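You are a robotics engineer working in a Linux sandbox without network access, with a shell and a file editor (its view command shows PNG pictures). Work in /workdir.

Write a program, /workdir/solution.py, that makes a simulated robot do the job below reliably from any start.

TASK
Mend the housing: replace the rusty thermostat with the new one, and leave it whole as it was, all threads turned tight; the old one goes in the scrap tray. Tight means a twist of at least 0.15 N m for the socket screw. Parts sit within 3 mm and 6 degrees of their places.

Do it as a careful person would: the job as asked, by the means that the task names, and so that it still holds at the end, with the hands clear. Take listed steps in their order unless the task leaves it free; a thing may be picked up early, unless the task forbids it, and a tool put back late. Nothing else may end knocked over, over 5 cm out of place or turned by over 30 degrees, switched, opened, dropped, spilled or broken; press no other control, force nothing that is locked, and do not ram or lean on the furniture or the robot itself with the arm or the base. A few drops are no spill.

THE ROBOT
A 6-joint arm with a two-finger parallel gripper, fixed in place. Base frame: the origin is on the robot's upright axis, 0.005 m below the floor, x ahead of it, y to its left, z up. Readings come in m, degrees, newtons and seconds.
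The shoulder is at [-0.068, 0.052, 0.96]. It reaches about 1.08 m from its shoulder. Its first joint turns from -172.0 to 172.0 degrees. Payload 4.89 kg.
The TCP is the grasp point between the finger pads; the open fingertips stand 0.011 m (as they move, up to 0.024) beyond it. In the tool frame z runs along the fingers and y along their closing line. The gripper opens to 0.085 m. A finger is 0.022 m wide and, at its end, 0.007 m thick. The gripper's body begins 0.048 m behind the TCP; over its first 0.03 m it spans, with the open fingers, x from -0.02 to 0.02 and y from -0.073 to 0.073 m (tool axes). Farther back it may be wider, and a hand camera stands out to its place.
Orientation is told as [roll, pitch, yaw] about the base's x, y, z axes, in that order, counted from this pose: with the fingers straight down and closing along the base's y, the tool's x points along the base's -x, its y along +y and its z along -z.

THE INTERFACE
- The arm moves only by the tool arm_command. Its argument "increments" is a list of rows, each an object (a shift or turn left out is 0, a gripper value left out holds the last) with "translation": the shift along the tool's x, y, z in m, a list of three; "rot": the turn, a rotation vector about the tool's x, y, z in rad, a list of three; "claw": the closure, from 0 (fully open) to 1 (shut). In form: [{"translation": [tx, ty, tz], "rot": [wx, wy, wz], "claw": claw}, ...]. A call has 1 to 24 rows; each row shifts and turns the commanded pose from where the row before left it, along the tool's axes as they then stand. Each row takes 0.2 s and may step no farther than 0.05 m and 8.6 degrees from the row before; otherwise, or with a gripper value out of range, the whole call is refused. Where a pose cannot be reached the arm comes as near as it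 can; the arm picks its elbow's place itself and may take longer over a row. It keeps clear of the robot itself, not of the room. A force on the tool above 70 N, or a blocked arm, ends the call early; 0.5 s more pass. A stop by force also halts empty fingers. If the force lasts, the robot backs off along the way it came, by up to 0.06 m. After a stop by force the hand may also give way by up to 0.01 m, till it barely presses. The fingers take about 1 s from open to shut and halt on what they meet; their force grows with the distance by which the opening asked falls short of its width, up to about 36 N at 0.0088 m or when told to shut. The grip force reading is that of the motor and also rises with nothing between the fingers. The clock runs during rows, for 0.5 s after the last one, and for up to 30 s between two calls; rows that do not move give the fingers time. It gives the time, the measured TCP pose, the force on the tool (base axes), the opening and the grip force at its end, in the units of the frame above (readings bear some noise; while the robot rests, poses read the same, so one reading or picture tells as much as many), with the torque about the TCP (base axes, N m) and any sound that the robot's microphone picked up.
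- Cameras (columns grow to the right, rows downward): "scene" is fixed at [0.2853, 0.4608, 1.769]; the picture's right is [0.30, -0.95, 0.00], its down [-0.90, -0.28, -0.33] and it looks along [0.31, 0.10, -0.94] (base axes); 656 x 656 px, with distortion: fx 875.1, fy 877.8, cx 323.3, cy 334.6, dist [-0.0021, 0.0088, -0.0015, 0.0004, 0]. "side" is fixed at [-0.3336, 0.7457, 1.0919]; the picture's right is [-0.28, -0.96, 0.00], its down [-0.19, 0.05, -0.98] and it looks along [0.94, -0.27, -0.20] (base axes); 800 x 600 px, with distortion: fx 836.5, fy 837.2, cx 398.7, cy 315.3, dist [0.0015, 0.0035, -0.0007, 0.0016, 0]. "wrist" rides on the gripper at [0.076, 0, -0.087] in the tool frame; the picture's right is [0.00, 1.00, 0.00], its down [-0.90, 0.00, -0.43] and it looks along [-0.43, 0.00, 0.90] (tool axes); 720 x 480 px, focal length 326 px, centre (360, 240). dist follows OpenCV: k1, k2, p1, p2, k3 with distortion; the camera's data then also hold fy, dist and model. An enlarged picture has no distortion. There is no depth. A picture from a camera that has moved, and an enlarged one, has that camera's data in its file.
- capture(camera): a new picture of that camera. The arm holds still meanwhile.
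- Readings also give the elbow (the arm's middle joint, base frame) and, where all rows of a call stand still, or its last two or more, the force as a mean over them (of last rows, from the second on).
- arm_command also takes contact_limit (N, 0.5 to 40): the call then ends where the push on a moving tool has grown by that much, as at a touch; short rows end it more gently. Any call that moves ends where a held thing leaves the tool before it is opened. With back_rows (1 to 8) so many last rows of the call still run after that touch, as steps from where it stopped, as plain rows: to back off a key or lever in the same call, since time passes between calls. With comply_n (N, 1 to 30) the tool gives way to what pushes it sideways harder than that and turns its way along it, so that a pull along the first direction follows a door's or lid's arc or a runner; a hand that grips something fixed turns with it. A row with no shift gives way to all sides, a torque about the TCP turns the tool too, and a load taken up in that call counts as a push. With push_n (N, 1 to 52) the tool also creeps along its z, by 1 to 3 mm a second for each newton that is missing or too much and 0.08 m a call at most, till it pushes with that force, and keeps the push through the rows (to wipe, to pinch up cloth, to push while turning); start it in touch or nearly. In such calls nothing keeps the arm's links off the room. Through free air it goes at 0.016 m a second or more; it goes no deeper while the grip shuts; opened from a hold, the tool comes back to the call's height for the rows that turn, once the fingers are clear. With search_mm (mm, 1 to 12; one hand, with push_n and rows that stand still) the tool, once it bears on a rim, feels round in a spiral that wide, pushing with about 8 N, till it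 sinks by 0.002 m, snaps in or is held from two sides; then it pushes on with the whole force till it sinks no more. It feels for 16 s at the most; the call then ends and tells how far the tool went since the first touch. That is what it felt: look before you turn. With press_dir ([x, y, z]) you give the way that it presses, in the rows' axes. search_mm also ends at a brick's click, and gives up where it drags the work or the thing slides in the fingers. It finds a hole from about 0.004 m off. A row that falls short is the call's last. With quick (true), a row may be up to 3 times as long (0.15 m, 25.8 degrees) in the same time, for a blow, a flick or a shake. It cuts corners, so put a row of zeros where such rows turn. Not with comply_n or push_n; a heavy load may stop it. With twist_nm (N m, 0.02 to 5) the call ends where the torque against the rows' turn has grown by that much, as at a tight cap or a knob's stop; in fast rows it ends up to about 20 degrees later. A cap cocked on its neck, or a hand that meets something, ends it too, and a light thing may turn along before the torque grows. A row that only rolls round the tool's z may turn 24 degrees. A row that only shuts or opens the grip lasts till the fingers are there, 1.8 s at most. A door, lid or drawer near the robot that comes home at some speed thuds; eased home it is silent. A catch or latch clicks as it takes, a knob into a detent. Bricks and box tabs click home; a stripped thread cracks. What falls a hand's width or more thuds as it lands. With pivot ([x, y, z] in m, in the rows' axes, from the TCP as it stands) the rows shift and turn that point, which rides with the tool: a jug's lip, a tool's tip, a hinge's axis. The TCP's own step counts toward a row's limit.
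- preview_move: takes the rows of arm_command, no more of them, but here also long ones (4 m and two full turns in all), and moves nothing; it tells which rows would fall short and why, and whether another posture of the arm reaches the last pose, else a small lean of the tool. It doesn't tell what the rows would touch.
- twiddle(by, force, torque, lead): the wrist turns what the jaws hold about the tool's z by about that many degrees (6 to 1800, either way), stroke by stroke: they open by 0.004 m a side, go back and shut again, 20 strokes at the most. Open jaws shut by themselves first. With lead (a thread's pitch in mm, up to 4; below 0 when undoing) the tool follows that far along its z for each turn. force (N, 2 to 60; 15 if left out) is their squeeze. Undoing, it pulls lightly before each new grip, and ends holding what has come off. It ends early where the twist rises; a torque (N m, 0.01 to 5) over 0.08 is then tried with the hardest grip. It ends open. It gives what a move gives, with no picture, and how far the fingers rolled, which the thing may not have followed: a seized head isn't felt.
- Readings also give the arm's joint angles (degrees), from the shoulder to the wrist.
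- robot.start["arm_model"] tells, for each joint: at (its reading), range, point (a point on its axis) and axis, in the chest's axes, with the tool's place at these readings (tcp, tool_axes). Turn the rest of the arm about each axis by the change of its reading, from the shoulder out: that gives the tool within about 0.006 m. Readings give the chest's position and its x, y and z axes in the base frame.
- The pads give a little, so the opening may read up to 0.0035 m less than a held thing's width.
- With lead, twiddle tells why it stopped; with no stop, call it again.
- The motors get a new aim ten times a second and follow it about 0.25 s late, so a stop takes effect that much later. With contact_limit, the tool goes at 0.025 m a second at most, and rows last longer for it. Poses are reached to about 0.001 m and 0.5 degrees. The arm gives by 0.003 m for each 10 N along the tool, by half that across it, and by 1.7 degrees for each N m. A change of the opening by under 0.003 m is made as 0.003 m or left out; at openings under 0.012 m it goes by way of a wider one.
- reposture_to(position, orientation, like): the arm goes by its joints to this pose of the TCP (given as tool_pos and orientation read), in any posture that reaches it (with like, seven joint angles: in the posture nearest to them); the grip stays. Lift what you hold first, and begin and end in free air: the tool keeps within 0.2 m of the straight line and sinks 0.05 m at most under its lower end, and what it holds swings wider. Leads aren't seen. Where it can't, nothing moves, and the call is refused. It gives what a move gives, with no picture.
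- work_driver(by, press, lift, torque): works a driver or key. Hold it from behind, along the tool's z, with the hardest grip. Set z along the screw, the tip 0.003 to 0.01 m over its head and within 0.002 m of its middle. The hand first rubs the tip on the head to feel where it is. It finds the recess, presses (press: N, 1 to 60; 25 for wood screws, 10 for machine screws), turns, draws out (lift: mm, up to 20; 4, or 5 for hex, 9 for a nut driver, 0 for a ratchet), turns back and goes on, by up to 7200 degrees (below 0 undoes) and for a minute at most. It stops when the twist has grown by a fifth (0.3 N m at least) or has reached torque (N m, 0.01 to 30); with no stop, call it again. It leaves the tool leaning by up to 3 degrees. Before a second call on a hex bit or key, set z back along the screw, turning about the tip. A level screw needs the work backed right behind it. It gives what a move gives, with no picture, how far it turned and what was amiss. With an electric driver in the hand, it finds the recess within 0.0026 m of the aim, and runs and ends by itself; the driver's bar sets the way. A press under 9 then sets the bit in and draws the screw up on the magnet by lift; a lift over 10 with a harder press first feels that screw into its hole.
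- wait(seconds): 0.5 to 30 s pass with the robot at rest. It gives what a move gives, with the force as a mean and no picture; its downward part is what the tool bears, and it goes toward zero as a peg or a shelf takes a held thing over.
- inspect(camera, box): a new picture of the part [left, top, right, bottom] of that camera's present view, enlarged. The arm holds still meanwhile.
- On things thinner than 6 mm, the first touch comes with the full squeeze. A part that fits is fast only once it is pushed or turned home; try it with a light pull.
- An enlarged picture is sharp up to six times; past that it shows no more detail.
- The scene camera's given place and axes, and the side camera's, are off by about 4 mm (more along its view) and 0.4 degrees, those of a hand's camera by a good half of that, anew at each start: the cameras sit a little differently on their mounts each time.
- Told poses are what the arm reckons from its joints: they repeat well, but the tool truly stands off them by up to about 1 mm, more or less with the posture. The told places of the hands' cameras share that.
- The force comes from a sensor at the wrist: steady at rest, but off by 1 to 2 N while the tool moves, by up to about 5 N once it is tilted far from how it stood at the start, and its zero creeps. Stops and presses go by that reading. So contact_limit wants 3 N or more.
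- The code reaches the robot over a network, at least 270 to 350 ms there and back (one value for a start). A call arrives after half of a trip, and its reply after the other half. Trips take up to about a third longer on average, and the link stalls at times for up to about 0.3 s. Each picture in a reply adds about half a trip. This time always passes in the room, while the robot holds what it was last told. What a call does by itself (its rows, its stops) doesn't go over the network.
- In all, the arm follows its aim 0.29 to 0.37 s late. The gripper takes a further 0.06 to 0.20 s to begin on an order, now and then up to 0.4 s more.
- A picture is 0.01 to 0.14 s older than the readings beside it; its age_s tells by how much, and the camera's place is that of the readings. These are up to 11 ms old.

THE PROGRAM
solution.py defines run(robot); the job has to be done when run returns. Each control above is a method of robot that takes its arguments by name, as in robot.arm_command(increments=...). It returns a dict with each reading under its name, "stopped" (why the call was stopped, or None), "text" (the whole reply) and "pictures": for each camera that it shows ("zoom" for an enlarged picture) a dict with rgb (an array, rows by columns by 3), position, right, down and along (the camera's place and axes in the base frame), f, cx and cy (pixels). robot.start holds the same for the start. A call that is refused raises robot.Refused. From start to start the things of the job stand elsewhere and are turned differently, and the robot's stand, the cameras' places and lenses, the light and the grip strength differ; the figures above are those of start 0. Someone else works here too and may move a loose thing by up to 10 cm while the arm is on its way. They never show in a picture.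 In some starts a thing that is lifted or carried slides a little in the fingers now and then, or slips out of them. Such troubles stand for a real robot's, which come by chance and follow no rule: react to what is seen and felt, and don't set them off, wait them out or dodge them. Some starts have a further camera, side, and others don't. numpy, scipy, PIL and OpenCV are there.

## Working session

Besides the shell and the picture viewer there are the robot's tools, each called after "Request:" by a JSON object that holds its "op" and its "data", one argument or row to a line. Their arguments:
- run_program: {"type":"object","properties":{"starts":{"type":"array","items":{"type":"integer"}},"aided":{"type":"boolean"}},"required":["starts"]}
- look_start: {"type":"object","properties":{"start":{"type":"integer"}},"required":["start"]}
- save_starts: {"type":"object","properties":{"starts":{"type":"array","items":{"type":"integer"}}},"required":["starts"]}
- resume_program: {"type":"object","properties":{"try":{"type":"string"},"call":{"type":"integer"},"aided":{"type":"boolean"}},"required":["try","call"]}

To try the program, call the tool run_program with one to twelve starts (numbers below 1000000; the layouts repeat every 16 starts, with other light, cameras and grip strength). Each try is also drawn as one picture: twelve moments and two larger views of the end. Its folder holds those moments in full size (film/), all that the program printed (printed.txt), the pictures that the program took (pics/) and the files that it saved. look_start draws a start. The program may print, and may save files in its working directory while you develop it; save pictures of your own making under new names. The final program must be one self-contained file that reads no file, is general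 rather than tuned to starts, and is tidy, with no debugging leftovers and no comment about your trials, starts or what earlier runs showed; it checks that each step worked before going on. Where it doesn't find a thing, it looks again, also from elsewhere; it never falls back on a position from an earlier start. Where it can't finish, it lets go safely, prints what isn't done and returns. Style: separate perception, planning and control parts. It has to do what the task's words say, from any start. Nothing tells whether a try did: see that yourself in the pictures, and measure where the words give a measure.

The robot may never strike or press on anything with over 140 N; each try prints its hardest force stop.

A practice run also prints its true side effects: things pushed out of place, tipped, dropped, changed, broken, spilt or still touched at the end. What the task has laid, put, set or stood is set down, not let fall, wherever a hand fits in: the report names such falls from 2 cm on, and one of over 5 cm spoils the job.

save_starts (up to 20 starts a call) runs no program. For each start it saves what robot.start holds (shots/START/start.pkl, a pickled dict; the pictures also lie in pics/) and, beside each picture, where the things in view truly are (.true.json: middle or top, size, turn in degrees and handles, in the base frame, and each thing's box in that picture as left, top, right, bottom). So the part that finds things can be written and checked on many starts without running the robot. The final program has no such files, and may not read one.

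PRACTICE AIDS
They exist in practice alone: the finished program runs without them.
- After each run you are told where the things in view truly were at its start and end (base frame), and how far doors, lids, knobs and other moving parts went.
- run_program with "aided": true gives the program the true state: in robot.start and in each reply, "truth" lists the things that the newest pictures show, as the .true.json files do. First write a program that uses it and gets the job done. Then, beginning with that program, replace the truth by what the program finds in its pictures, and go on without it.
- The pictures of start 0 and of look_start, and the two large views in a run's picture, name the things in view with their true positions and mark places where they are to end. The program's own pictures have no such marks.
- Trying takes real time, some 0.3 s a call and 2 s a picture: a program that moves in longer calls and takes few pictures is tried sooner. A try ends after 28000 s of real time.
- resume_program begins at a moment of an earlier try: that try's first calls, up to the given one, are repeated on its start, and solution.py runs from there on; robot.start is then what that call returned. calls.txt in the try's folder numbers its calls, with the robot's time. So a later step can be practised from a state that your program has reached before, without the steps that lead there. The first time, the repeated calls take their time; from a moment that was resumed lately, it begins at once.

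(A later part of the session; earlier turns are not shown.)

```bash
cd /workdir && sed -n 420,600p src/10_perception.py; cat src/20_planning.py
```

```text
    bench = housing @ Pose((0, -0.04, 0))
    grid = np.array([level_grid(bench, (0.42, 0.23), z, 0.003) for z in np.arange(0.006, 0.1, 0.01)])
    total, seen = 0.0, 0.5
    for before, after in zip(earlier, later):
        change = changes(before, after, bench.position[2])
        after.channels["change"] = np.sqrt(cv2.GaussianBlur(change, (0, 0), 200 * size))
        shown = after.shows(grid)
        total, seen = total + shown * after.at("change", grid), seen + shown
    return peaks(grid, total / seen - 0.5 * housing.local(grid)[..., 2], 0.15, 0.02 + size / 2, count)


def hidden_by(solid, points, eye, growth):
    """Which of the points a convex solid, grown by a little, hides from the eye."""
    slope = (eye - points) @ solid.equations[:, :3].T
    crossing = (growth - points @ solid.equations[:, :3].T - solid.equations[:, 3]) / (slope + 1e-12)
    return np.where(slope < 0, crossing, 0).max(1) < np.where(slope < 0, 1, crossing).min(1)


def body_edges(body, eye, fineness=24):
    """The outlines and rims of a body as an eye on any side of it sees them."""
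    turn = Rotation.align_vectors([UP], [eye])[0]
    spacing = body.height / fineness
    curves = [(None, *arc((x, 0, z), radius, "", 0, int(6.3 * radius / spacing))[:2]) for x, z, radius in body.rims]
    for solid in body.solids:
        seen = turn.apply(solid.points - eye)
        order = cv2.convexHull((seen[:, :2] / -seen[:, 2:]).astype(np.float32), returnPoints=False)[:, 0]
        order = np.append(order, order[0])
        run = np.append(0, np.cumsum(np.linalg.norm(np.diff(seen[order, :2], axis=0), axis=1)))
        before, middle, after = (
            np.column_stack([np.interp(np.arange(0, run[-1], spacing) + k * spacing, run, values, period=run[-1])
                             for values in solid.points[order].T]) for k in (-0.3, 0, 0.3))
        curves.append((solid, middle, (after - before) / spacing))
    points, tangents = (np.concatenate([curve[k] for curve in curves]) for k in (1, 2))
    hidden = np.zeros(len(points), bool)
    for solid in body.solids:
        growth = [-0.0003 if owner in (None, solid) else 0.0002 for owner, curve, _ in curves for _ in curve]
        hidden |= hidden_by(solid, points, eye, np.array(growth)[:, None])
    return [Edge(points[~hidden], tangents[~hidden], "light red", 0)]


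def edge_maps(view):
    """For each of twelve directions across, how well each pixel lies near an edge of the picture."""
    level = np.log(view.colours + 25)
    dx, dy = (cv2.Sobel(level, -1, *order) / 8 for order in ((1, 0), (0, 1)))
    doubled = ((dx + 1j * dy) ** 2).sum(-1)
    strength = np.clip(np.sqrt(np.abs(doubled)) / 0.08, 0, 1)
    maps = [strength * np.cos(np.angle(doubled) / 2 - angle) ** 8 for angle in np.arange(12) * np.pi / 12]
    maps = [cv2.dilate(each.astype(np.float32), np.ones((3, 3))) for each in maps]
    maps = np.array([cv2.GaussianBlur(each, (0, 0), 1) for each in maps])
    return maps - 0.5 * maps.mean(0)


def body_guesses(views, body, near):
    """Poses of a body with its middle near a point, the ones that best match the pictures' edges first."""
    lattice = np.arange(-0.55, 0.56, 0.05) * body.height
    centres = near + np.stack(np.meshgrid(lattice, lattice, lattice), -1).reshape(-1, 3)
    pad = 100
    maps = [np.pad(edge_maps(view), ((0, 0), (pad, pad), (pad, pad))) for view in views]
    cells = [np.clip(np.round(view.project(centres)), 0, view.size - 1).astype(int) for view in views]

    def likeness(view, pose, layers):
        edge, = body_edges(body, pose.local(view.pose.position), 14)
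        pixels = view.project(pose(edge.points))
        along = view.project(pose(edge.points + 1e-4 * edge.tangents)) - pixels
        ways = np.round(np.arctan2(along[:, 1], along[:, 0]) * 12 / np.pi + 6).astype(int) % 12
        shifts = np.clip(np.round(pixels - view.project(near)).astype(int) + pad, 0, 2 * pad)
        width, height = view.size
        return sum(layers[way, y:y + height, x:x + width] for way, (x, y) in zip(ways, shifts)) / (len(ways) + 20)

    guesses = []
    for tilt, roll in itertools.product(range(0, 181, 15), [0] if body.is_round else range(0, 180, 15)):
        for bearing in np.linspace(0, 360, round(24 * np.sin(np.radians(tilt))) or 1, endpoint=False):
            turned = lying(body, (0, 0, 0), bearing, tilt, roll)
            score = sum(likeness(view, turned.shifted(near), layers)[cell[:, 1], cell[:, 0]]
                        for view, layers, cell in zip(views, maps, cells))
            guesses.append((score.max(), turned.shifted(centres[score.argmax()])))
    return [pose for _, pose in sorted(guesses, key=lambda guess: -guess[0])]


def lying(body, middle, bearing, tilt, roll):
    """The pose of a body whose axis is tilted toward a bearing."""
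    turn = Rotation.from_euler("ZYZ", (bearing, tilt, roll), degrees=True)
    return Pose(middle, turn.as_matrix()) @ Pose(-body.middle)


def find_body(views, body, near, levels):
    """The pose of a body near a point, however it lies.  levels: heights of flat tops that it may rest on."""
    rough = [view.coarser(near, body.height / 100 + 0.00025) for view in views]
    fine = [view.coarser(near, body.height / 200 + 0.00016) for view in views]
    middle = Pose(body.middle)

    def refined(pose, pictures, reaches, freedom=1.0):
        def arrange(change):
            centre = Pose(pose(middle.position))
            return centre @ Pose.nudge(change[:3], change[3:]) @ centre.inverse() @ pose

        sightings = [(view, body_edges(body, pose.local(view.pose.position))) for view in pictures]
        return fit_edges(sightings, arrange, (0.003, 0.003, 0.003 * freedom, 8 * freedom, 8 * freedom, 8), reaches)

    guesses = [refined(pose, rough, (5, 3)).pose for pose in body_guesses(rough, body, near)[:16]]
    fit = best_of(refined(pose, fine, (5, 4)) for pose in guesses)
    for _ in range(2):
        fit = best_of([fit, *(refined(fit.pose, fine, reaches) for reaches in WIDE_AND_NARROW)])
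    for rest, level in itertools.product((0, body.toppled), levels):
        hinge = np.cross(UP, fit.pose.rotation[:, 2])
        turn = Pose.nudge(turn=hinge / (np.linalg.norm(hinge) + 1e-9) * (rest - fit.pose.tilt))
        resting = Pose(fit.pose(middle.position), turn.rotation @ fit.pose.rotation) @ middle.inverse()
        sunk = level - resting(body.corners)[:, 2].min()
        if abs(rest - fit.pose.tilt) * body.height < 0.6 and abs(sunk) < 0.004:
            settled = best_of(refined(resting.shifted(sunk * UP), fine, reaches, 0.002) for reaches in WIDE_AND_NARROW)
            if settled.support > 0.45 * fit.support:
                return Fit(settled.pose, fit.support)
    return fit


# ======================================================================================
# Planning
# ======================================================================================
# Poses of the hand have z up along the fingers and y along their closing line; the camera
# stands out toward -x.  A part's origin is at its foot, and its grip is the hand's pose there.

Step = namedtuple("Step", "pose opening", defaults=[None])
# A part's mimics are solids, in the housing frame, round the fixed things that look like it.
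Part = namedtuple("Part", "name edges body radius grip width opening pinches mimics", defaults=[()])
# A place on a part's axis where it can be pinched.  The closing line is rolled about that axis
# (None where any roll will do) and slanted toward it.
Pinch = namedtuple("Pinch", "height width roll slant", defaults=[None, 0])

KEY = Part("hex key", key_edges, KEY_BODY, HANDLE_HALF[0], Pose(0.107 * UP), 2 * HANDLE_HALF[1], 0.040,
           [Pinch(0.1, 2 * HANDLE_HALF[1], 0), Pinch(0.1, 2 * HANDLE_HALF[0], 90), Pinch(0.075, 0.0165, 90)])
OUTLET = Part("outlet", outlet_edges, OUTLET_BODY, 0.06, Pose.upright(0.075 * UP, 90), OUTLET_NECK, 0.055,
              [Pinch(0.06, OUTLET_NECK)], [drum((0, 0.035), (OUTLET_SEAT + 0.031, 0.035))])
OLD = Part("rusty thermostat", thermostat_edges, THERMOSTAT_BODY, THERMOSTAT_SEAL[0], Pose(0.066 * UP),
           BRIDGE_WIDTH, 0.030, [Pinch(0.051, BRIDGE_WIDTH, 0), Pinch(THERMOSTAT_SEAL[1], 2 * THERMOSTAT_SEAL[0])])
NEW = OLD._replace(name="new thermostat")
SCREW = Part("screw", screw_edges, SCREW_BODY, SCREW_HEAD / 2, Pose(0.0455 * UP), SCREW_HEAD, 0.020,
             [Pinch(0.024, SCREW_HEAD), Pinch(0.013, 0.008), Pinch(0.014, SCREW_LENGTH + 0.001, None, 81)],
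             [drum((0, 0.008), (KEY_LENGTH, 0.008), middle=KEY_SLEEVE)])
SCREWS = {1: SCREW._replace(name="right screw"), -1: SCREW._replace(name="left screw")}
PARTS = [KEY, OUTLET, OLD, NEW, *SCREWS.values()]

TRAVEL_HEIGHT = 0.175
KNOCK_RANGE = 0.2
PINCH_LEAN = 45.0
LANDING_LEAN = 54.0
STAND_OFF = Pose(0.045 * UP)
VIEW_SPOTS = [(0, -0.08, 0.26), (-0.15, -0.04, 0.23), (0.15, -0.04, 0.23), (0.16, -0.14, 0.2), (-0.2, -0.12, 0.2)]
# Two sets of sides from which to view a spot: the hand's yaw, and how far it stands back.
VIEW_SIDES = [((-10, 0.09), (50, 0.09), (90, -0.04), (130, 0.09), (190, 0.09)),
              ((-45, 0.02), (20, 0.03), (90, 0.08), (160, 0.03), (225, 0.02))]
SWING = 38.0
STROKE_LEAD = THREAD_PITCH * 2 * SWING / 360


class Terrain:
    """A map, in millimetre cells, of how high things stand on the bench; its second layer leaves out overhangs."""

    HALF = np.array([600, 400])

    def __init__(self, housing, things, unsteady):
        self.housing, self.unsteady = housing, unsteady
        layers = np.zeros((2, *2 * self.HALF[::-1]), np.float32)
        clouds = [pose(solid.points) for pose, solids in things for solid in solids]
        for cloud in sorted(clouds, key=lambda cloud: cloud[:, 2].max()):
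            heights = housing.local(cloud)[:, 2]
            for layer in layers if heights.min() < EAVES else layers[:1]:
                cv2.fillConvexPoly(layer, cv2.convexHull(self.cells(cloud)), heights.max())
        self.tops = {0: np.dstack(layers)}
        self.room = cv2.distanceTransform((layers[0] == 0).astype(np.uint8), cv2.DIST_L2, 5) / 1000

    def cells(self, points):
        cells = np.round(self.housing.local(points)[:, :2] * 1000) + self.HALF
        return np.clip(cells, 0, 2 * self.HALF - 1).astype(np.int32)

    def headroom(self, points, margin, from_aside=False):
        """How far some points could sink before one is level with something within the margin of it."""
        if margin not in self.tops:
            width = 2 * round(margin * 1000) + 1
            self.tops[margin] = cv2.dilate(self.tops[0], cv2.getStructuringElement(cv2.MORPH_ELLIPSE, (width, width)))
        x, y = self.cells(points).T
        heights = points[:, 2] - self.housing.position[2]
        return (heights - self.tops[margin][y, x, 1 * (from_aside & (heights < EAVES - margin))]).min()

    def admits(self, hand, points, margin):
        """Whether a hand can come down to its stand-off and go on to a pose along its fingers."""
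        return (self.headroom(hand(points), margin, from_aside=True) > 0.0005
                and self.headroom((hand @ STAND_OFF)(points), margin + 0.002) > 0)

    def gap(self, points):
        """The level distance from some points to the nearest thing."""
        x, y = self.cells(points).T
        return self.room[y, x].min()

    def nearness(self, points):
        """How far each point is within the range from which a falling part could knock an unsteady thing over."""
        apart = np.linalg.norm(points[:, None, :2] - np.reshape(self.unsteady, (-1, 3))[:, :2], axis=-1)
        return np.maximum(KNOCK_RANGE - apart, 0).sum(1)

    def forwardness(self, points):
        """How surely a part that fell from each point would glance off the housing toward the bench's edge."""
        x, y, _ = self.housing.local(points).T
        return np.clip(-y / (np.hypot(x, y) + 0.005) * 2, 0, 1) * (np.hypot(0.7 * x, y) < 0.075)


def fingertip(opening):
    """How far the fingertips stand beyond the TCP; they swing on links."""
    return np.sqrt(0.0575 ** 2 - (opening / 2 - 0.0056) ** 2) - 0.0575 + FINGERTIP


def hand_points(opening):
    """Points that fill the fingers, the gripper's body, the wrist and the camera."""
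    tip, side = -fingertip(opening), opening / 2
    limbs = [[(tip, -0.011, 0.011, side, side + 0.007), (tip + 0.019, -0.011, 0.011, side, side + 0.008),
              (tip + 0.05, -0.014, 0.014, side, side + 0.03)],
             [(0.048, -0.02, 0.02, 0, 0.073), (0.078, -0.04, 0.04, 0, 0.073), (0.15, -0.045, 0.045, 0, 0.045),
              (0.19, -0.06, 0.06, 0, 0.06), (0.3, -0.06, 0.06, 0, 0.06)],
             [(0.07, -0.1, -0.03, 0, 0.045), (0.12, -0.11, -0.03, 0, 0.045)]]
    return np.array([(x, y * way, z) for limb in limbs for low, high in zip(limb, limb[1:])
                     for z, left, right, inner, outer in np.linspace(low, high, 4)
                     for x in np.linspace(left, right, 5) for y in np.linspace(inner, outer, 4) for way in (1, -1)])


def straight_steps(start, goal, bearing, stride, opening=None):
    """Steps along a line; the wrist turns the way that keeps it within half a turn of the bearing."""
    yaws = [bearing + wrapped(pose.yaw - bearing) for pose in (start, goal)]
    leans = [(Pose.spin(-pose.yaw) @ pose).turn for pose in (start, goal)]
    turning = abs(yaws[1] - yaws[0]) + np.linalg.norm(leans[1] - leans[0])
    count = int(max(np.linalg.norm(goal.position - start.position) / stride - 1e-6, turning / 8)) + 1
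    return [Step(Pose.upright(start.position + t * (goal.position - start.position), yaws[0] + t * (yaws[1] - yaws[0]))
                 @ Pose.nudge(turn=leans[0] + t * (leans[1] - leans[0])), opening)
            for t in np.arange(1, count + 1) / count]


def low_routes(terrain, start, goal, bearing, points, gap, tumbles):
    """Ways to above the goal on which points that ride on the hand clear things by a gap; the safest first.

    A part that tumbles far when it falls is kept from passing over the front of the housing.
    """
    def profile(*stops):
        legs = zip(stops, stops[1:])
        poses = [start] + [step.pose for leg in legs for step in straight_steps(*leg, bearing, 0.015)]
        given = np.array([pose.position[2] for pose in poses])
        needed = given + gap - np.array([terrain.headroom(pose(points), 0.009) for pose in poses])
        needed[[0, -1]] = np.maximum(needed, given)[[0, -1]]
        apart = np.abs(np.subtract.outer(np.arange(len(poses)), np.arange(len(poses))))
        levels = (needed - 0.02 * np.maximum(apart - 1, 0)).max(1)
        return [pose.shifted(rise * UP) for pose, rise in zip(poses, levels - given)]

    straight = straight_steps(start, goal, bearing, 0.005)
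    across = np.cross(UP, goal.position - start.position)
    across /= np.linalg.norm(across) + 1e-9
    turns = [straight[int(share * len(straight))].pose.shifted(offset * across)
             for share in (0.1, 0.3, 0.5, 0.7, 0.9) for offset in (-0.08, -0.04, 0.04, 0.08)]
    routes = [profile(start, goal)]
    routes += [profile(start, turn, goal) for turn in turns if -0.17 < terrain.housing.local(turn.position)[1] < 0.02]
    ground = min(pose.position[2] for route in routes for pose in route) - 0.02

    def risk(route):
        track = np.array([pose.position for pose in route])
        return np.sum((track[:, 2] - ground) ** 2 + 0.4 * terrain.nearness(track) ** 2
                      + 0.04 * tumbles * terrain.forwardness(track))

    return sorted(routes, key=risk)


def pierces(points, solids):
    return any((points @ solid.equations[:, :3].T + solid.equations[:, 3] < -0.001).all(1).any() for solid in solids)


def pinch_choices(part, pose, terrain):
    """Ways to pinch a part that lies at a pose, as variants of the part; the best for standing it up come first."""
    level = Pose(rotation=pose.rotation).local(UP)
    level_roll = bearing_of(level)
    holds = sorted(itertools.product((0, 0.004, -0.004, 0.007, -0.007), (0.01, 0.007, 0.005, 0.0035, 0.0025)),
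                   key=lambda hold: -min(hold[1], 0.011 - abs(hold[0])))

    def best_hold(turned, pinch, points):
        for x, bite in holds:
            grip = turned @ Pose((x, 0, fingertip(pinch.width) - bite))
            if terrain.admits(pose @ grip, points, 0.001) and not pierces(grip(points), part.body.solids):
                return grip, 4000 * min(bite, 0.011 - abs(x), 0.005) + 12 * terrain.admits(pose @ grip, points, 0.004)
        return None, 0

    choices = []
    for rank, pinch in enumerate(part.pinches):
        opening = min(1.25 * pinch.width + 0.006, FULL_OPENING)
        points = np.concatenate([hand_points(opening), hand_points(pinch.width)[:160]])
        rolls = level_roll + np.arange(0, 360 if pinch.slant else 180, 15) if pinch.roll is None else [pinch.roll]
        for roll, swing, side in itertools.product(rolls, range(-180, 180, 9), (0, 180)):
            turned = Pose.upright(pinch.height * UP, roll) @ Pose(
                rotation=Rotation.from_euler("XYZ", (pinch.slant, swing, side), degrees=True).as_matrix())
            hand = pose @ turned
            grip, firmness = best_hold(turned, pinch, points) if hand.tilt < PINCH_LEAN + 2 else (None, 0)
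            if grip:
                merit = (firmness - 10 * rank - max(grip.tilt - PINCH_LEAN, 0) - 0.2 * grip.tilt - hand.tilt ** 2 / 300
                         - 40 * abs(hand.rotation[2, 1]) - 0.02 * abs(wrapped(hand.yaw - terrain.housing.yaw - 90)))
                choices.append((merit, part._replace(grip=grip, width=pinch.width, opening=opening, edges=None)))
    return [choice for _, choice in sorted(choices, key=lambda pair: -pair[0])]


def nudges(part, pose, terrain):
    """Ways to push a part into the open with the shut fingers, the best first: the hand's first pose and its shift."""
    corners, points = pose(part.body.corners), hand_points(0)
    low, high = corners[:, 2].min(), corners[:, 2].max()
    sunk = np.clip(terrain.headroom(corners, 0, from_aside=True), -0.005, 0) - 0.003
    choices = []
    for bearing, push in itertools.product(range(0, 360, 30), (0.024, 0.012)):
        course = Pose.upright(pose(part.pinches[0].height * UP) * (1, 1, 0), terrain.housing.yaw + bearing)
        way = course.rotation[:, 0]
        stages = [corners + share * push * way for share in (0.3, 0.6, 1)]
        if not all(sunk < terrain.headroom(stage, 0, from_aside=True) < 0.019 for stage in stages):
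            continue
        openness = sum(terrain.headroom(stages[-1], margin) > sunk for margin in (0.001, 0.004, 0.009, 0.015, 0.03))
        for yaw, lean in itertools.product(range(0, 360, 45), (0, 22, 44)):
            for share, aside in itertools.product((0.25, 0.5, 0.75), (0, 0.006, -0.006)):
                level = low + share * (high - low)
                hand = Pose.upright((0, aside, 0), yaw) @ Pose.nudge(turn=(0, lean, 0)) @ Pose(FINGERTIP * UP)
                hand = hand.shifted((level - hand(points)[:, 2].min()) * UP)
                front = hand(points)[hand(points)[:, 2] < high + 0.004, 0].max()
                rear = course.local(corners[corners[:, 2] > level])[:, 0].min()
                start = course @ hand.shifted((rear - front - 0.004, 0, 0))
                shift = (push + 0.004) * way
                if all(terrain.admits(start.shifted(part_way * shift), points, 0.001) for part_way in (0, 0.5, 1)):
                    choices.append((openness + 40 * push - lean / 44 - share, start, shift))
                    break
    return [choice[1:] for choice in sorted(choices, key=lambda choice: -choice[0])]


def can_stand(part, held):
    """Whether the hand can lean far enough to stand a held part on its foot."""
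    return held.tilt < LANDING_LEAN + part.body.steady


def landings(part, held, spot):
    """Poses in which to set a held part on a spot, the best first: on its foot if that can be, else on its side."""
    axis = held.rotation[:, 2]
    wanted = np.degrees(np.arctan2(-axis[0], axis[2]))
    lengthwise = abs(axis[1]) > 0.7
    if not lengthwise and not can_stand(part, held):
        wanted -= np.sign(wanted) * part.body.toppled
    leans = np.clip(wanted, -LANDING_LEAN, LANDING_LEAN) + np.arange(-108, 109, 6)
    for lean in sorted(leans[np.abs(leans) <= LANDING_LEAN], key=lambda lean: abs(lean - wanted)):
        for turn in (0, -90, 90) if lengthwise else (-90, 90, 0):
            pose = Pose.spin(bearing_of(spot) + turn) @ Pose.nudge(turn=(0, lean, 0)) @ held
            yield pose.shifted(spot - (*pose(part.body.middle)[:2], pose(part.body.corners)[:, 2].min()))


def leanings(place):
    """An upright place, and the same leaning toward the robot by as much as a socket allows, to spare reach."""
    hinge = np.cross(place.position, UP) / np.linalg.norm(place.position[:2])
    return [Pose.nudge(place.position, lean * hinge) @ Pose(rotation=place.rotation) for lean in (0, 1, 2, 3)]


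def free_place(terrain, points, room, near):
    """A place on the bench, back from its edge, that leaves room round some points and is a short, safe way off."""
    def merit(spot):
        place = terrain.housing @ Pose(spot)
        nearness = terrain.nearness(np.linspace(near, place.position, 12))
        toll = (0.07 + 0.4 * nearness.mean() + 0.2 * nearness[-1]) * np.linalg.norm((place.position - near)[:2])
        return min(terrain.gap(place(points)), room) + 0.2 * spot[1] - toll

    spots = itertools.product(np.linspace(-0.25, 0.25, 51), np.linspace(-0.14, -0.08, 7), [0])
    return terrain.housing @ Pose(max(spots, key=merit))


def roll_steps(middle, first, last, rise=(0.0, 0.0)):
    """Steps that roll the hand about its own axis between two angles, rising as it goes."""
    return [Step(middle @ Pose.upright((rise[0] + t * (rise[1] - rise[0])) * UP, first + t * (last - first)))
            for t in (0.31, 0.62, 0.93, 1, 1)]


def stroke_steps(middle, way, pull=0.0, squeeze=0.005):
    """The two halves of a finger stroke on a screw head: shut and turn, then open and swing back.

    way is 1 to undo and -1 to do up.  The swing is kept short of the outlet's neck.
    """
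    rise = way * STROKE_LEAD + pull
    first, last = -way * SWING, way * SWING
    turn = [Step(middle @ Pose.spin(first), SCREW.width - squeeze)]
    turn += roll_steps(middle, first, last, (0, rise))
    return turn, [Step(turn[-1].pose, SCREW.opening)] + roll_steps(middle, last, first, (rise, 0))


def facing(pose, yaw):
    """The pose of a part that is alike at both ends, or its half turn if that is nearer to the yaw."""
    return pose @ Pose.spin(180 * (abs(wrapped(pose.yaw - yaw)) > 90))
```

```bash
cd /workdir && cat src/30_control.py
```

```text
# ======================================================================================
# Control
# ======================================================================================

class Arm:
    """Moves the hand, and keeps the pose that the robot was last told to take."""

    TOOL_AXES = np.array([-1.0, 1.0, -1.0])

    def __init__(self, robot):
        self.robot = robot
        self.reading = robot.start
        self.aim, self.aim_readings = self.pose, 3
        self.mount_error = Pose()
        self.lens = View(robot.capture(camera="wrist")["pictures"]["wrist"])
        self.mount = self.pose.inverse() @ self.lens.told

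    @property
    def pose(self):
        turn = Rotation.from_euler("xyz", self.reading["orientation"], degrees=True)
        return Pose(self.reading["tool_pos"], turn.as_matrix())

    @property
    def bearing(self):
        return self.reading["joint angles"][0]

    @property
    def opening(self):
        return self.reading["gripper_width"]

    @property
    def twist(self):
        return self.reading["ft_torque"][2]

    def holds(self, part):
        return -0.004 < self.opening - part.width < 0.002

    def row(self, before, step):
        change = before.inverse() @ step.pose
        row = {"translation": np.round(self.TOOL_AXES * change.position, 7).tolist(),
               "rot": np.round(self.TOOL_AXES * np.radians(change.turn), 7).tolist()}
        if step.opening is not None:
            row["claw"] = float(np.clip(1 - step.opening / FULL_OPENING, 0, 1))
        return row

    def forget_aim(self):
        self.aim, self.aim_readings = self.pose, 1

    def follow(self, steps, **options):
        """Go through the steps; gives why the robot stopped on the way, or None."""
        for first in range(0, len(steps), 24):
            part = steps[first:first + 24]
            poses = [self.aim] + [step.pose for step in part]
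            self.reading = self.robot.arm_command(increments=list(map(self.row, poses, part)), **options)
            self.aim = poses[-1]
            stopped = self.reading["stopped"]
            if stopped:
                self.aim = self.pose
                if "row's line" not in stopped:
                    self.forget_aim()
                if "left the tool" in stopped:
                    raise Dropped("a part slipped out of the fingers")
                return stopped
            if "out of reach" in self.reading["text"]:
                self.forget_aim()
                raise OutOfReach("a place is out of the arm's reach")
        return None

    def steps_through(self, goals, stride, opening=None):
        return [step for start, goal in zip((self.aim, *goals), goals)
                for step in straight_steps(start, goal, self.bearing, stride, opening)]

    def can_reach(self, *goals):
        steps = self.steps_through(goals, 0.1)
        steps = steps[::-1 - len(steps) // 24][::-1]
        rows = list(map(self.row, [self.aim] + [step.pose for step in steps], steps))
        return "fall short" not in self.robot.preview_move(increments=rows)["text"]

    def move(self, *goals, stride=0.035, opening=None):
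        """Go through free air.  Readings scatter about the aim, so their running mean corrects it."""
        for route in (goals, goals[-1:]):
            stopped = self.follow(self.steps_through(route, stride, opening))
            if stopped:
                raise Trouble(f"the arm was stopped on its way ({stopped})")
            error = self.aim.inverse() @ self.pose
            if np.linalg.norm(error.position) < 0.004 and np.linalg.norm(error.turn) < 2:
                self.aim_readings = min(self.aim_readings + 1, 5)
                self.aim = self.aim @ Pose.nudge(error.position / self.aim_readings, error.turn / self.aim_readings)
                return
            self.forget_aim()
        raise Trouble("the hand did not get to where it was sent")

    def feel(self, shift, limit=4.0, stride=0.001):
        """Go slowly in a straight line; tells whether something was in the way."""
        start = self.aim
        stopped = self.follow(self.steps_through([start.shifted(shift)], stride), contact_limit=limit)
        if stopped and "row's line" in stopped:
            self.aim = start.shifted(shift * ((self.pose.position - start.position) @ shift) / (shift @ shift))
        return bool(stopped)

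    def ease_in(self):
        """Push lightly and feel round till the held part sinks into its seat."""
        down = self.TOOL_AXES * (-UP @ self.aim.rotation)
        self.follow([Step(self.aim)] * 4, push_n=8, search_mm=3, press_dir=down.tolist())
        self.forget_aim()

    def is_fenced_in(self):
        """Whether the held part meets a wall close by on both sides."""
        middle, touches = self.aim.shifted(0.003 * UP), []
        for way in (1, -1):
            self.follow([Step(middle)])
            touches.append(self.feel(0.008 * way * middle.rotation[:, 1]))
        self.follow([Step(middle), Step(middle.shifted(-0.001 * UP))])
        return all(touches)

    def wring(self, axis, angle, twist):
        """Turn slowly about a frame's z axis; tells whether that twist was met."""
        steps = [Step(axis @ Pose.spin(turn) @ axis.inverse() @ self.aim)
                 for turn in np.linspace(0, angle, 25)[1:]]
        return "torque" in (self.follow(steps, twist_nm=twist) or "")

    def set_fingers(self, opening):
        for _ in range(3):
            with contextlib.suppress(Dropped):
                self.follow([Step(self.aim, opening), Step(self.aim), Step(self.aim)])
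                return

    def drive(self, **options):
        self.reading = self.robot.work_driver(**options)
        self.forget_aim()

    def look(self, points=None):
        """A picture from the hand camera, enlarged on some points if they are given."""
        if points is None:
            picture = self.robot.capture(camera="wrist")["pictures"]["wrist"]
        else:
            self.lens.pose = self.pose @ self.mount @ self.mount_error
            pixels = self.lens.project(points)
            low = np.clip(pixels.min(0) - 12, 0, self.lens.size - 40)
            high = np.clip(pixels.max(0) + 12, low + 40, self.lens.size)
            picture = self.robot.inspect(camera="wrist", box=[int(edge) for edge in (*low, *high)])["pictures"]["zoom"]
        return View(picture, self.mount_error, self.pose, self.opening)

    def look_from_above(self):
        return View(self.robot.capture(camera="scene")["pictures"]["scene"])
```

```bash
cd /workdir && sed -n 1,470p src/40_job.py
```

```text
# ======================================================================================
# The job
# ======================================================================================

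def first_found(find, views):
    return next(filter(None, map(find, views)), None)


class Bench:
    """What is known of where things are: places holds where parts were put, loose where they were last seen."""

    def __init__(self):
        self.housing = None
        self.tray = None
        self.places = {}
        self.loose = {}

    def at(self, x, y, z, yaw=0.0):
        """An upright pose, given in the housing frame."""
        return self.housing @ Pose.upright((x, y, z), yaw)

    def height(self, pose):
        return pose.position[2] - self.housing.position[2]

    def raised(self, pose, height):
        return pose.shifted((height - self.height(pose)) * UP)

    def screw_place(self, side, lift=0.0):
        return self.at(side * SCREW_SPACING, 0, SCREW_SEAT + lift, 90 + 90 * side)

    def is_in_thread(self, side, place):
        return np.linalg.norm(self.screw_place(side, THREAD_LENGTH / 2).local(place.position)) < THREAD_LENGTH

    def is_loose(self, part):
        place = self.places.get(part.name)
        return part in (NEW, OUTLET) and (place is None or self.height(place) < 0.001)

    def tray_floor(self):
        """The middle of the tray's floor, drawn a little toward the robot to spare reach."""
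        return self.tray((0, 0, TRAY_FLOOR)) * (0.99, 0.99, 1)

    def is_scrapped(self, pose):
        x, y, z = self.tray.local(pose(THERMOSTAT_HEIGHT / 2 * UP))
        return abs(x) < TRAY_HALF[0] - 0.015 and abs(y) < TRAY_HALF[1] - 0.015 and z < TRAY_RIM + 0.006

    def terrain(self, without, leaflet=LEAFLET_FOOT):
        """The map of the bench, less one part."""
        places = {**self.places, **self.loose, without.name: None}
        things = [(places[part.name], part.body.solids) for part in PARTS if places.get(part.name)]
        things += [(self.housing, FIXED_SOLIDS), (self.tray, TRAY_SOLIDS), (self.at(0, leaflet, 0), LEAFLET_SOLIDS)]
        unsteady = [places[NEW.name]] if NEW.name in self.loose and places[NEW.name] else []
        things += [(place, [drum((0, 0.023), (THERMOSTAT_HEIGHT, 0.023))]) for place in unsteady]
        return Terrain(self.housing, things, [place.position for place in unsteady])

    def terrain_about(self, part, pose):
        """The map of the bench round a fallen part, which must lie in front of the leaflet."""
        return self.terrain(part, max(LEAFLET_FOOT, self.housing.local(pose(part.body.corners))[:, 1].max() + 0.03))


class Scout(Bench):
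    """Takes the empty hand about the bench and finds things with its camera."""

    def __init__(self, robot):
        super().__init__()
        self.arm = Arm(robot)
        self.rounds = []
        self.hints = []

    # ---- getting about ----

    def overhead(self, hand):
        """The hand upright and clear of everything on the bench, as nearly over one of its poses as the arm reaches."""
        pose = self.raised(Pose.upright(hand.position, hand.yaw), max(TRAVEL_HEIGHT, self.height(hand)))
        nearer = (pose.shifted(-share * pose.position * (1, 1, 0)) for share in np.arange(0, 0.3, 0.015))
        return next(filter(self.arm.can_reach, nearer), pose)

    def rise(self):
        arm = self.arm
        if self.height(arm.aim) < TRAVEL_HEIGHT - 0.003:
            back = arm.aim @ Pose(min(0.012, TRAVEL_HEIGHT - self.height(arm.aim)) * UP)
            arm.move(*filter(arm.can_reach, [back]), self.overhead(back), stride=0.02)

    def travel(self, goal, opening=None):
        self.rise()
        self.arm.move(self.overhead(goal), opening=opening)
        self.arm.move(goal, stride=0.02)

    def within_reach(self, goal):
        return self.arm.can_reach(self.overhead(goal), goal)

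    def go_to_look(self, goal):
        """Take the open hand to a pose, or as far toward it as the arm reaches."""
        self.rise()
        with contextlib.suppress(OutOfReach):
            self.arm.move(self.overhead(goal), opening=FULL_OPENING)

    # ---- things that stand ----

    def first_views(self):
        """Pictures of the room, from where the arm stands and then from over the bench."""
        arm = self.arm
        view = arm.look_from_above()
        yield view
        x, y, z = view.on_level(view.centre, arm.pose.position[2] + 0.06)
        for turn in (0, 25, -25, 50, -50):
            arm.move(Pose.upright(z * UP, np.degrees(np.arctan2(y, x)) + turn) @ Pose((0.6, 0, 0)))
            yield arm.look()
            yield arm.look_from_above()

    def bench_views(self):
        """Pictures of the bench from the hand camera, each from another place."""
        for spot in VIEW_SPOTS:
            self.go_to_look(self.at(*spot, 90))
            yield self.arm.look()

    def seek(self, name, find, views=None):
        pose = first_found(find, views or self.bench_views())
        if pose is None:
            raise Trouble(f"the {name} was not found")
        return pose

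    def screw_lift(self, side):
        """Feel with the shut fingers how far a screw stands above its seat."""
        arm = self.arm
        touch = self.screw_place(side).shifted((SCREW_LENGTH + FINGERTIP) * UP)
        above = touch.shifted(0.014 * UP)
        if np.linalg.norm(touch.local(arm.aim.position)[:2]) < 0.005:
            arm.move(above, stride=0.01)
        else:
            self.travel(above, 0)
        arm.set_fingers(0)
        if not arm.feel(-0.024 * UP):
            self.places[SCREWS[side].name] = None
            raise Trouble("no screw was felt where there should be one")
        lift = self.height(arm.pose) - self.height(touch)
        arm.move(arm.aim.shifted(0.007 * UP))
        note("LIFT", side, round(lift * 1000, 2))
        return lift

    def survey(self):
        """Find the housing's frame: roughly, then from close by on several sides, and its height by touch."""
        arm = self.arm
        self.housing = self.seek("housing", find_housing, self.first_views())
        self.housing = self.seek("housing", find_housing)
        sightings = []
        for place, edges in (((-0.03, 0, 0.175, 180), HOUSING_EDGES), ((0, 0, 0.18, 90), HOUSING_EDGES),
                             ((0.16, 0.015, 0.175, 90), STAND_EDGES), ((0.03, 0, 0.175, 0), HOUSING_EDGES)):
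            self.go_to_look(self.at(*place))
            sightings.append((arm.look(self.housing(points_of(edges))), edges))
        fit, arm.mount_error = calibrate(sightings, self.housing)
        self.housing = fit.pose
        if fit.support < 0.6:
            raise Trouble("the housing was not made out")
        fit, arm.mount_error = calibrate(sightings, self.housing.shifted(self.screw_lift(-1) * UP), level_known=True)
        self.housing = fit.pose
        self.places = {KEY.name: self.at(*KEY_SLEEVE, STAND_TOP), OUTLET.name: self.at(0, 0, OUTLET_SEAT),
                       OLD.name: self.at(0, 0, THERMOSTAT_SEAT),
                       **{screw.name: self.screw_place(side) for side, screw in SCREWS.items()}}

    def find_standing(self, part, view, frame, half=(0.45, 0.3)):
        if part is OUTLET:
            return find_outlet(view, frame, half)
        return find_thermostat(view, frame, half, rusty=part is OLD)

    def look_round(self, count=3):
        """Picture the bench from so many places, and note where the loose things stand; gives the views."""
        def tray_in(view):
            return find_tray(view, self.housing.position[2])

        views = list(itertools.islice(self.bench_views(), count))
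        self.tray = first_found(tray_in, views) or self.tray or self.seek("tray", tray_in)
        self.loose = {}
        for part in filter(self.is_loose, PARTS):
            place = first_found(lambda view: self.find_standing(part, view, self.housing), views)
            if place:
                self.loose[part.name] = self.raised(place, 0)
        return views

    def look_closer(self, part, rough):
        """The pose of a thermostat or of the outlet that stands near a place, or None."""
        rough = Pose(rough.position, self.housing.rotation)
        self.go_to_look(self.raised(rough @ Pose.upright((0, 0.03, 0), 90), TRAVEL_HEIGHT))
        view = self.arm.look(rough(points_of(rectangle(0.03 * UP, (part.radius + 0.02,) * 2, "light", 0))))
        return self.find_standing(part, view, rough, (0.06, 0.06))

    def look_at(self, part, pose, margin=0.008):
        eye = pose.local((self.arm.pose @ self.arm.mount).position)
        points = pose(points_of(part.edges(eye)))
        return self.arm.look(np.concatenate([points + margin * way for way in (*np.eye(3), *-np.eye(3))]))

    def seen_at(self, part, place):
        """Where the hand camera shows a part that should be at a place, or None if it is not there."""
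        fit = check_place(self.look_at(part, place), part.edges, place)
        note("SEEN", part.name, place.local(fit.pose.position) * 1000, round(fit.pose.yaw - place.yaw, 1), round(fit.support, 2))
        return fit.pose if fit.support > 0.4 else None

    # ---- things that have fallen ----

    def close_views(self, part, point, sides):
        """Enlarged pictures of a place from several sides."""
        views = []
        for yaw, back in sides:
            goal = self.raised(Pose.upright(point, self.housing.yaw + yaw), 0) @ Pose((-back, 0, 0))
            self.go_to_look(goal.shifted(max(TRAVEL_HEIGHT, self.housing.local(goal.position)[1] + 0.04) * UP))
            views.append(self.arm.look(point + (part.body.height + 0.01) * np.concatenate([np.eye(3), -np.eye(3)])))
        return views

    def could_be(self, part, pose):
        """Whether a pose is above the bench and is not that of another thing that looks like the part."""
        twins = [self.loose.get(other.name) or self.places.get(other.name)
                 for other in PARTS if other.body is part.body and other.name != part.name]
        middle, apart = part.body.middle, 0.02 if part in (OLD, NEW) else 0.007
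        return (self.housing.local(pose(part.body.corners))[:, 2].min() > -0.005
                and not pierces(self.housing.local(pose([middle])), part.mimics)
                and all(np.linalg.norm(pose(middle) - twin(middle)) > apart for twin in twins if twin))

    def search(self, part, views, sides):
        """Seek a part, however it lies, where the views show a change on the bench and where it has lately been."""
        recent, older = (changed_places(self.rounds[k], views, self.housing, part.body.height) for k in (-1, 0))
        levels = self.housing.position[2] + np.array([0, PLATE_TOP])
        tried, fits = [], []
        for point in recent[:2] + [hint(part.body.middle) for hint in self.hints] + recent[2:] + older:
            if all(np.linalg.norm(point - other) > 0.012 for other in tried):
                tried.append(point)
                fit = find_body(self.close_views(part, point, sides), part.body, point, levels)
                note("FOUND", part.name, self.housing.local(point) * 1000, self.housing.local(fit.pose(part.body.middle)) * 1000, round(fit.pose.tilt), round(fit.support, 2))
                if self.could_be(part, fit.pose):
                    fits.append(fit)
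                    if fit.support > 0.43:
                        break
        fits = [fit for fit in fits if fit.support > 0.33]
        if not fits:
            return None
        pose = best_of(fits).pose
        return (part in (OUTLET, OLD, NEW) and pose.tilt < 8 and self.look_closer(part, pose)) or pose


class Handler(Scout):
    """Takes parts and puts them down, and gets back those that slip out of the fingers."""

    def __init__(self, robot):
        super().__init__(robot)
        self.carried = None
        self.held = None
        self.misses = []

    # ---- taking and putting ----

    def take(self, part):
        """Grip a part, wherever it has got to."""
        arm = self.arm
        sink = part.body.height - part.grip.position[2] + FINGERTIP + 0.007
        place = self.places.get(part.name)
        for _ in range(5):
            place = place or self.locate(part)
            loose = self.height(place) < 0.001
            self.travel(place.shifted(sink * UP) @ part.grip, part.opening)
            seen = self.seen_at(part, place)
            if loose and (seen is None or np.linalg.norm(place.local(seen.position)[:2]) > 0.002):
                place = seen and self.raised(seen, 0)
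                continue
            if not arm.feel(-sink * UP, stride=0.002):
                arm.set_fingers(0)
                if arm.holds(part):
                    return self.hold(part, place)
                arm.set_fingers(part.opening)
            place, self.hints = None, [place]
        raise Trouble(f"the {part.name} could not be gripped")

    def hold(self, part, place):
        """Note that a part has been gripped at a place."""
        self.carried, self.held = part, part.grip.inverse()
        self.places[part.name], self.hints = None, [place]

    def lift(self, depth, way=UP):
        """Draw the held part out of its seat."""
        goal = self.arm.aim.position + depth * way
        for _ in range(3):
            if not self.arm.feel(goal - self.arm.aim.position, limit=10, stride=0.003):
                return
        raise Trouble(f"the {self.carried.name} is stuck")

    def check_grip(self):
        """See how the held part sits in the fingers; gives how far its foot has slid."""
        part, first = self.carried, self.held
        if not self.arm.holds(part):
            raise Trouble(f"the {part.name} is no longer held as it was")
        for _ in range(5 if part.edges else 0):
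            before = self.held
            fit = fit_held(self.look_at(part, self.arm.pose @ before, 0.012), part.edges, before)
            note("HELD", part.name, (part.grip @ fit.pose).position * 1000, (part.grip @ fit.pose).turn, round(fit.support, 2))
            if fit.support > 0.4:
                self.held = fit.pose
            if np.linalg.norm(self.held.position - before.position) < 0.004 and (before.inverse() @ self.held).tilt < 4:
                break
        return np.linalg.norm(self.held.position - first.position)

    def hand_for(self, place):
        """The pose of the hand that brings the held part to a place.  A screw is left leaning."""
        hand = place @ self.held.inverse()
        if self.carried in SCREWS.values():
            hand = place.shifted(place.position - place(self.held.position))
        return hand

    def route_to(self, goal):
        """The safest way that the arm can take with the held part to above a pose of the hand."""
        arm, part = self.arm, self.carried
        corners = part.body.corners
        points = np.concatenate([hand_points(part.width), self.held(corners), self.held(corners * (0.5, 0.5, 1))])
        terrain = self.terrain(part)
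        for gap in (min(0.006 + 0.22 * part.body.height, 0.022), 0.005):
            for route in low_routes(terrain, arm.aim, goal, arm.bearing, points, gap, part.body is OUTLET_BODY):
                if arm.can_reach(*route):
                    return route
        raise OutOfReach(f"the {part.name} cannot be brought to its place")

    def hover(self, place):
        """Bring the held part to a place in free air."""
        arm, part = self.arm, self.carried
        self.hints = self.hints[:1] + [place]
        arm.move(*self.route_to(self.hand_for(place)), stride=0.026)
        self.check_grip()
        sink = self.height(arm.aim) - self.height(self.hand_for(place))
        if sink > 0.02 and arm.feel(-sink * UP, limit=6, stride=0.005):
            raise Trouble(f"something is in the way of the {part.name}")
        for _ in range(3):
            arm.move(self.hand_for(place), stride=0.015)
            if self.check_grip() < 0.0008:
                break

    def lower(self, place, snug):
        """Let the held part down by feel; tells whether it came to rest at the height of the place."""
        arm = self.arm

        def left():
            return self.height(arm.pose @ self.held) - self.height(place)

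        touched = left() > 0.011 and arm.feel((0.009 - left()) * UP, stride=0.0015)
        lean = (arm.pose @ self.held).rotation[:, 2] * (1, 1, 0)
        if self.carried in SCREWS.values() and left() < 0.011 and np.linalg.norm(lean) > 0.05:
            arm.feel(-0.022 * lean - 0.002 * UP, limit=15, stride=0.0005)
            touched = False
        touched = touched or arm.feel(-(left() + 0.007) * UP)
        note("LOWER", self.carried.name, touched, round(left() * 1000, 1))
        if snug and touched and left() > 0.0015:
            arm.ease_in()
            note("EASED", round(left() * 1000, 1))
        if snug and not self.carried.edges:
            return touched and left() < 0.012 and arm.is_fenced_in()
        return touched and -0.008 < left() < (0.0025 if snug else 0.012)

    def release(self, place):
        self.arm.set_fingers(self.carried.opening)
        self.places[self.carried.name] = place
        self.loose.pop(self.carried.name, None)
        self.carried = None

    def put(self, place, depth, snug=True):
        """Set the held part down in a seat that is so deep."""
        doubt = 0.0012 if self.carried.edges else 0.004
        for x, y in ((0, 0), (0, 0), (1, 0), (-1, 0), (0, 1), (0, -1)):
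            self.hover(place.shifted(self.housing.rotation @ (doubt * x, doubt * y, depth + 0.007)))
            if self.lower(place, snug):
                return self.release(place)
            self.lift(0.006)
        raise Trouble(f"the {self.carried.name} did not go down to its place")

    def set_down(self, spot, depth, snug=False):
        """Put the held part on a spot, as upright as the arm can."""
        part = self.carried
        terrain, points = self.terrain(part), hand_points(part.opening)
        for place in landings(part, self.held, spot):
            hand = self.hand_for(place)
            above = hand.shifted((depth + 0.05) * UP)
            if terrain.headroom(hand(points), 0.004) > -0.002 and self.arm.can_reach(above, hand):
                return self.put(place, depth, snug)
        raise OutOfReach(f"the {part.name} cannot be brought to its place")

    def sits(self, part, place):
        """Look whether a part that has just been put down is true in its seat."""
        self.arm.move(self.arm.aim.shifted(0.04 * UP), stride=0.015)
        self.arm.move(place.shifted(0.05 * UP) @ part.grip, opening=FULL_OPENING, stride=0.002)
        seen = self.seen_at(part, place)
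        self.places[part.name] = seen and self.raised(seen, self.height(place))
        return (seen is not None and np.linalg.norm(place.local(seen.position)[:2]) < 0.002
                and np.radians(abs(wrapped(seen.yaw - place.yaw))) * part.radius < 0.0016)

    # ---- mishaps ----

    def ready_place(self, part, pose):
        """The place of a part if it stands upright where its usual grip has room, else None."""
        if pose.tilt > 8:
            return None
        place = Pose.upright(pose(0.8 * part.body.height * UP) - 0.8 * part.body.height * UP, pose.yaw)
        place = self.raised(place, 0) if self.height(place) < 0.002 else place
        turns = range(0, 180, 15) if part.body.is_round else [0]
        terrain, points = self.terrain_about(part, pose), part.grip(hand_points(part.opening))
        for margin, turn in itertools.product((0.01, 0.004, 0.001), turns):
            turned = facing(place @ Pose.spin(turn), self.housing.yaw + 90 - part.grip.yaw)
            if terrain.headroom(turned(points), margin) > 0.001 and self.within_reach(turned @ part.grip):
                return turned
        return None

    def is_untried(self, hand):
        offsets = [miss.inverse() @ hand for miss in self.misses]
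        return all(np.linalg.norm(offset.position) > 0.01 or offset.tilt + abs(wrapped(offset.yaw, 180)) > 15
                   for offset in offsets)

    def reach_in(self, hand, opening):
        """Feel along the fingers toward a pose of the hand, and end just clear of whatever they meet."""
        arm, back = self.arm, hand.rotation[:, 2]
        self.travel(hand @ STAND_OFF, opening)
        if not arm.feel(hand.position + 0.008 * back - arm.aim.position, stride=0.003):
            arm.feel(-0.009 * back)
        arm.follow([Step(arm.aim.shifted(0.001 * back))])

    def nudge(self, part, pose):
        """Push a part that cannot be pinched where it lies a little way into the open."""
        for hand, shift in nudges(part, pose, self.terrain_about(part, pose)):
            if self.is_untried(hand) and self.within_reach(hand @ STAND_OFF):
                note("NUDGE", shift @ self.housing.rotation * 1000, round(hand.tilt), round(hand.yaw - self.housing.yaw))
                self.misses.append(hand)
                self.reach_in(hand, 0)
                self.arm.feel(shift, limit=6)
                return self.arm.move(self.arm.aim @ STAND_OFF, stride=0.008)

    def pick_up(self, part, pose):
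        """Pinch a part that lies at a pose and lift it; tells whether it is held."""
        arm = self.arm
        choices = pinch_choices(part, pose, self.terrain_about(part, pose))
        for choice in choices:
            hand = pose @ choice.grip
            if self.is_untried(hand) and self.within_reach(hand @ STAND_OFF):
                note("PINCH", choice.width, choice.grip.position * 1000, round(choice.grip.tilt), "hand", round(hand.tilt), round(hand.yaw - self.housing.yaw), len(choices), [c is choice for c in choices].index(True))
                self.reach_in(hand, choice.opening)
                arm.set_fingers(0)
                if arm.holds(choice):
                    self.hold(choice, pose)
                    self.lift(STAND_OFF.position[2], hand.rotation[:, 2])
                    return True
                self.misses.append(hand)
                arm.set_fingers(choice.opening)
                arm.move(hand @ STAND_OFF, stride=0.008)
                return False
        self.nudge(part, pose)
        return False

    def stand_up(self):
        """Set the held part down where it belongs, or else where it can be found and taken in the usual way."""
        part = self.carried
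        if part.body is KEY_BODY and can_stand(part, self.held):
            self.set_down(self.housing((*KEY_SLEEVE, STAND_TOP)), SLEEVE_TOP - STAND_TOP, snug=True)
        elif part.name == OLD.name:
            self.set_down(self.tray_floor(), TRAY_RIM)
        else:
            place = free_place(self.terrain(part), [(0, 0, 0)], 0.06 + part.radius / 2, self.arm.pose.position)
            self.set_down(place.position, 0.005)
        self.places[part.name] = None

    def locate(self, part):
        """Search the bench for a part, and stand it up if it has fallen; gives its place."""
        self.places[part.name] = None
        setbacks = 0
        for attempt in itertools.takewhile(lambda _: setbacks < 7, range(12)):
            views = self.look_round(3 + setbacks)
            pose = self.loose.get(part.name)
            if pose:
                pose = self.look_closer(part, pose)
                if not pose and attempt == 0:
                    continue
```

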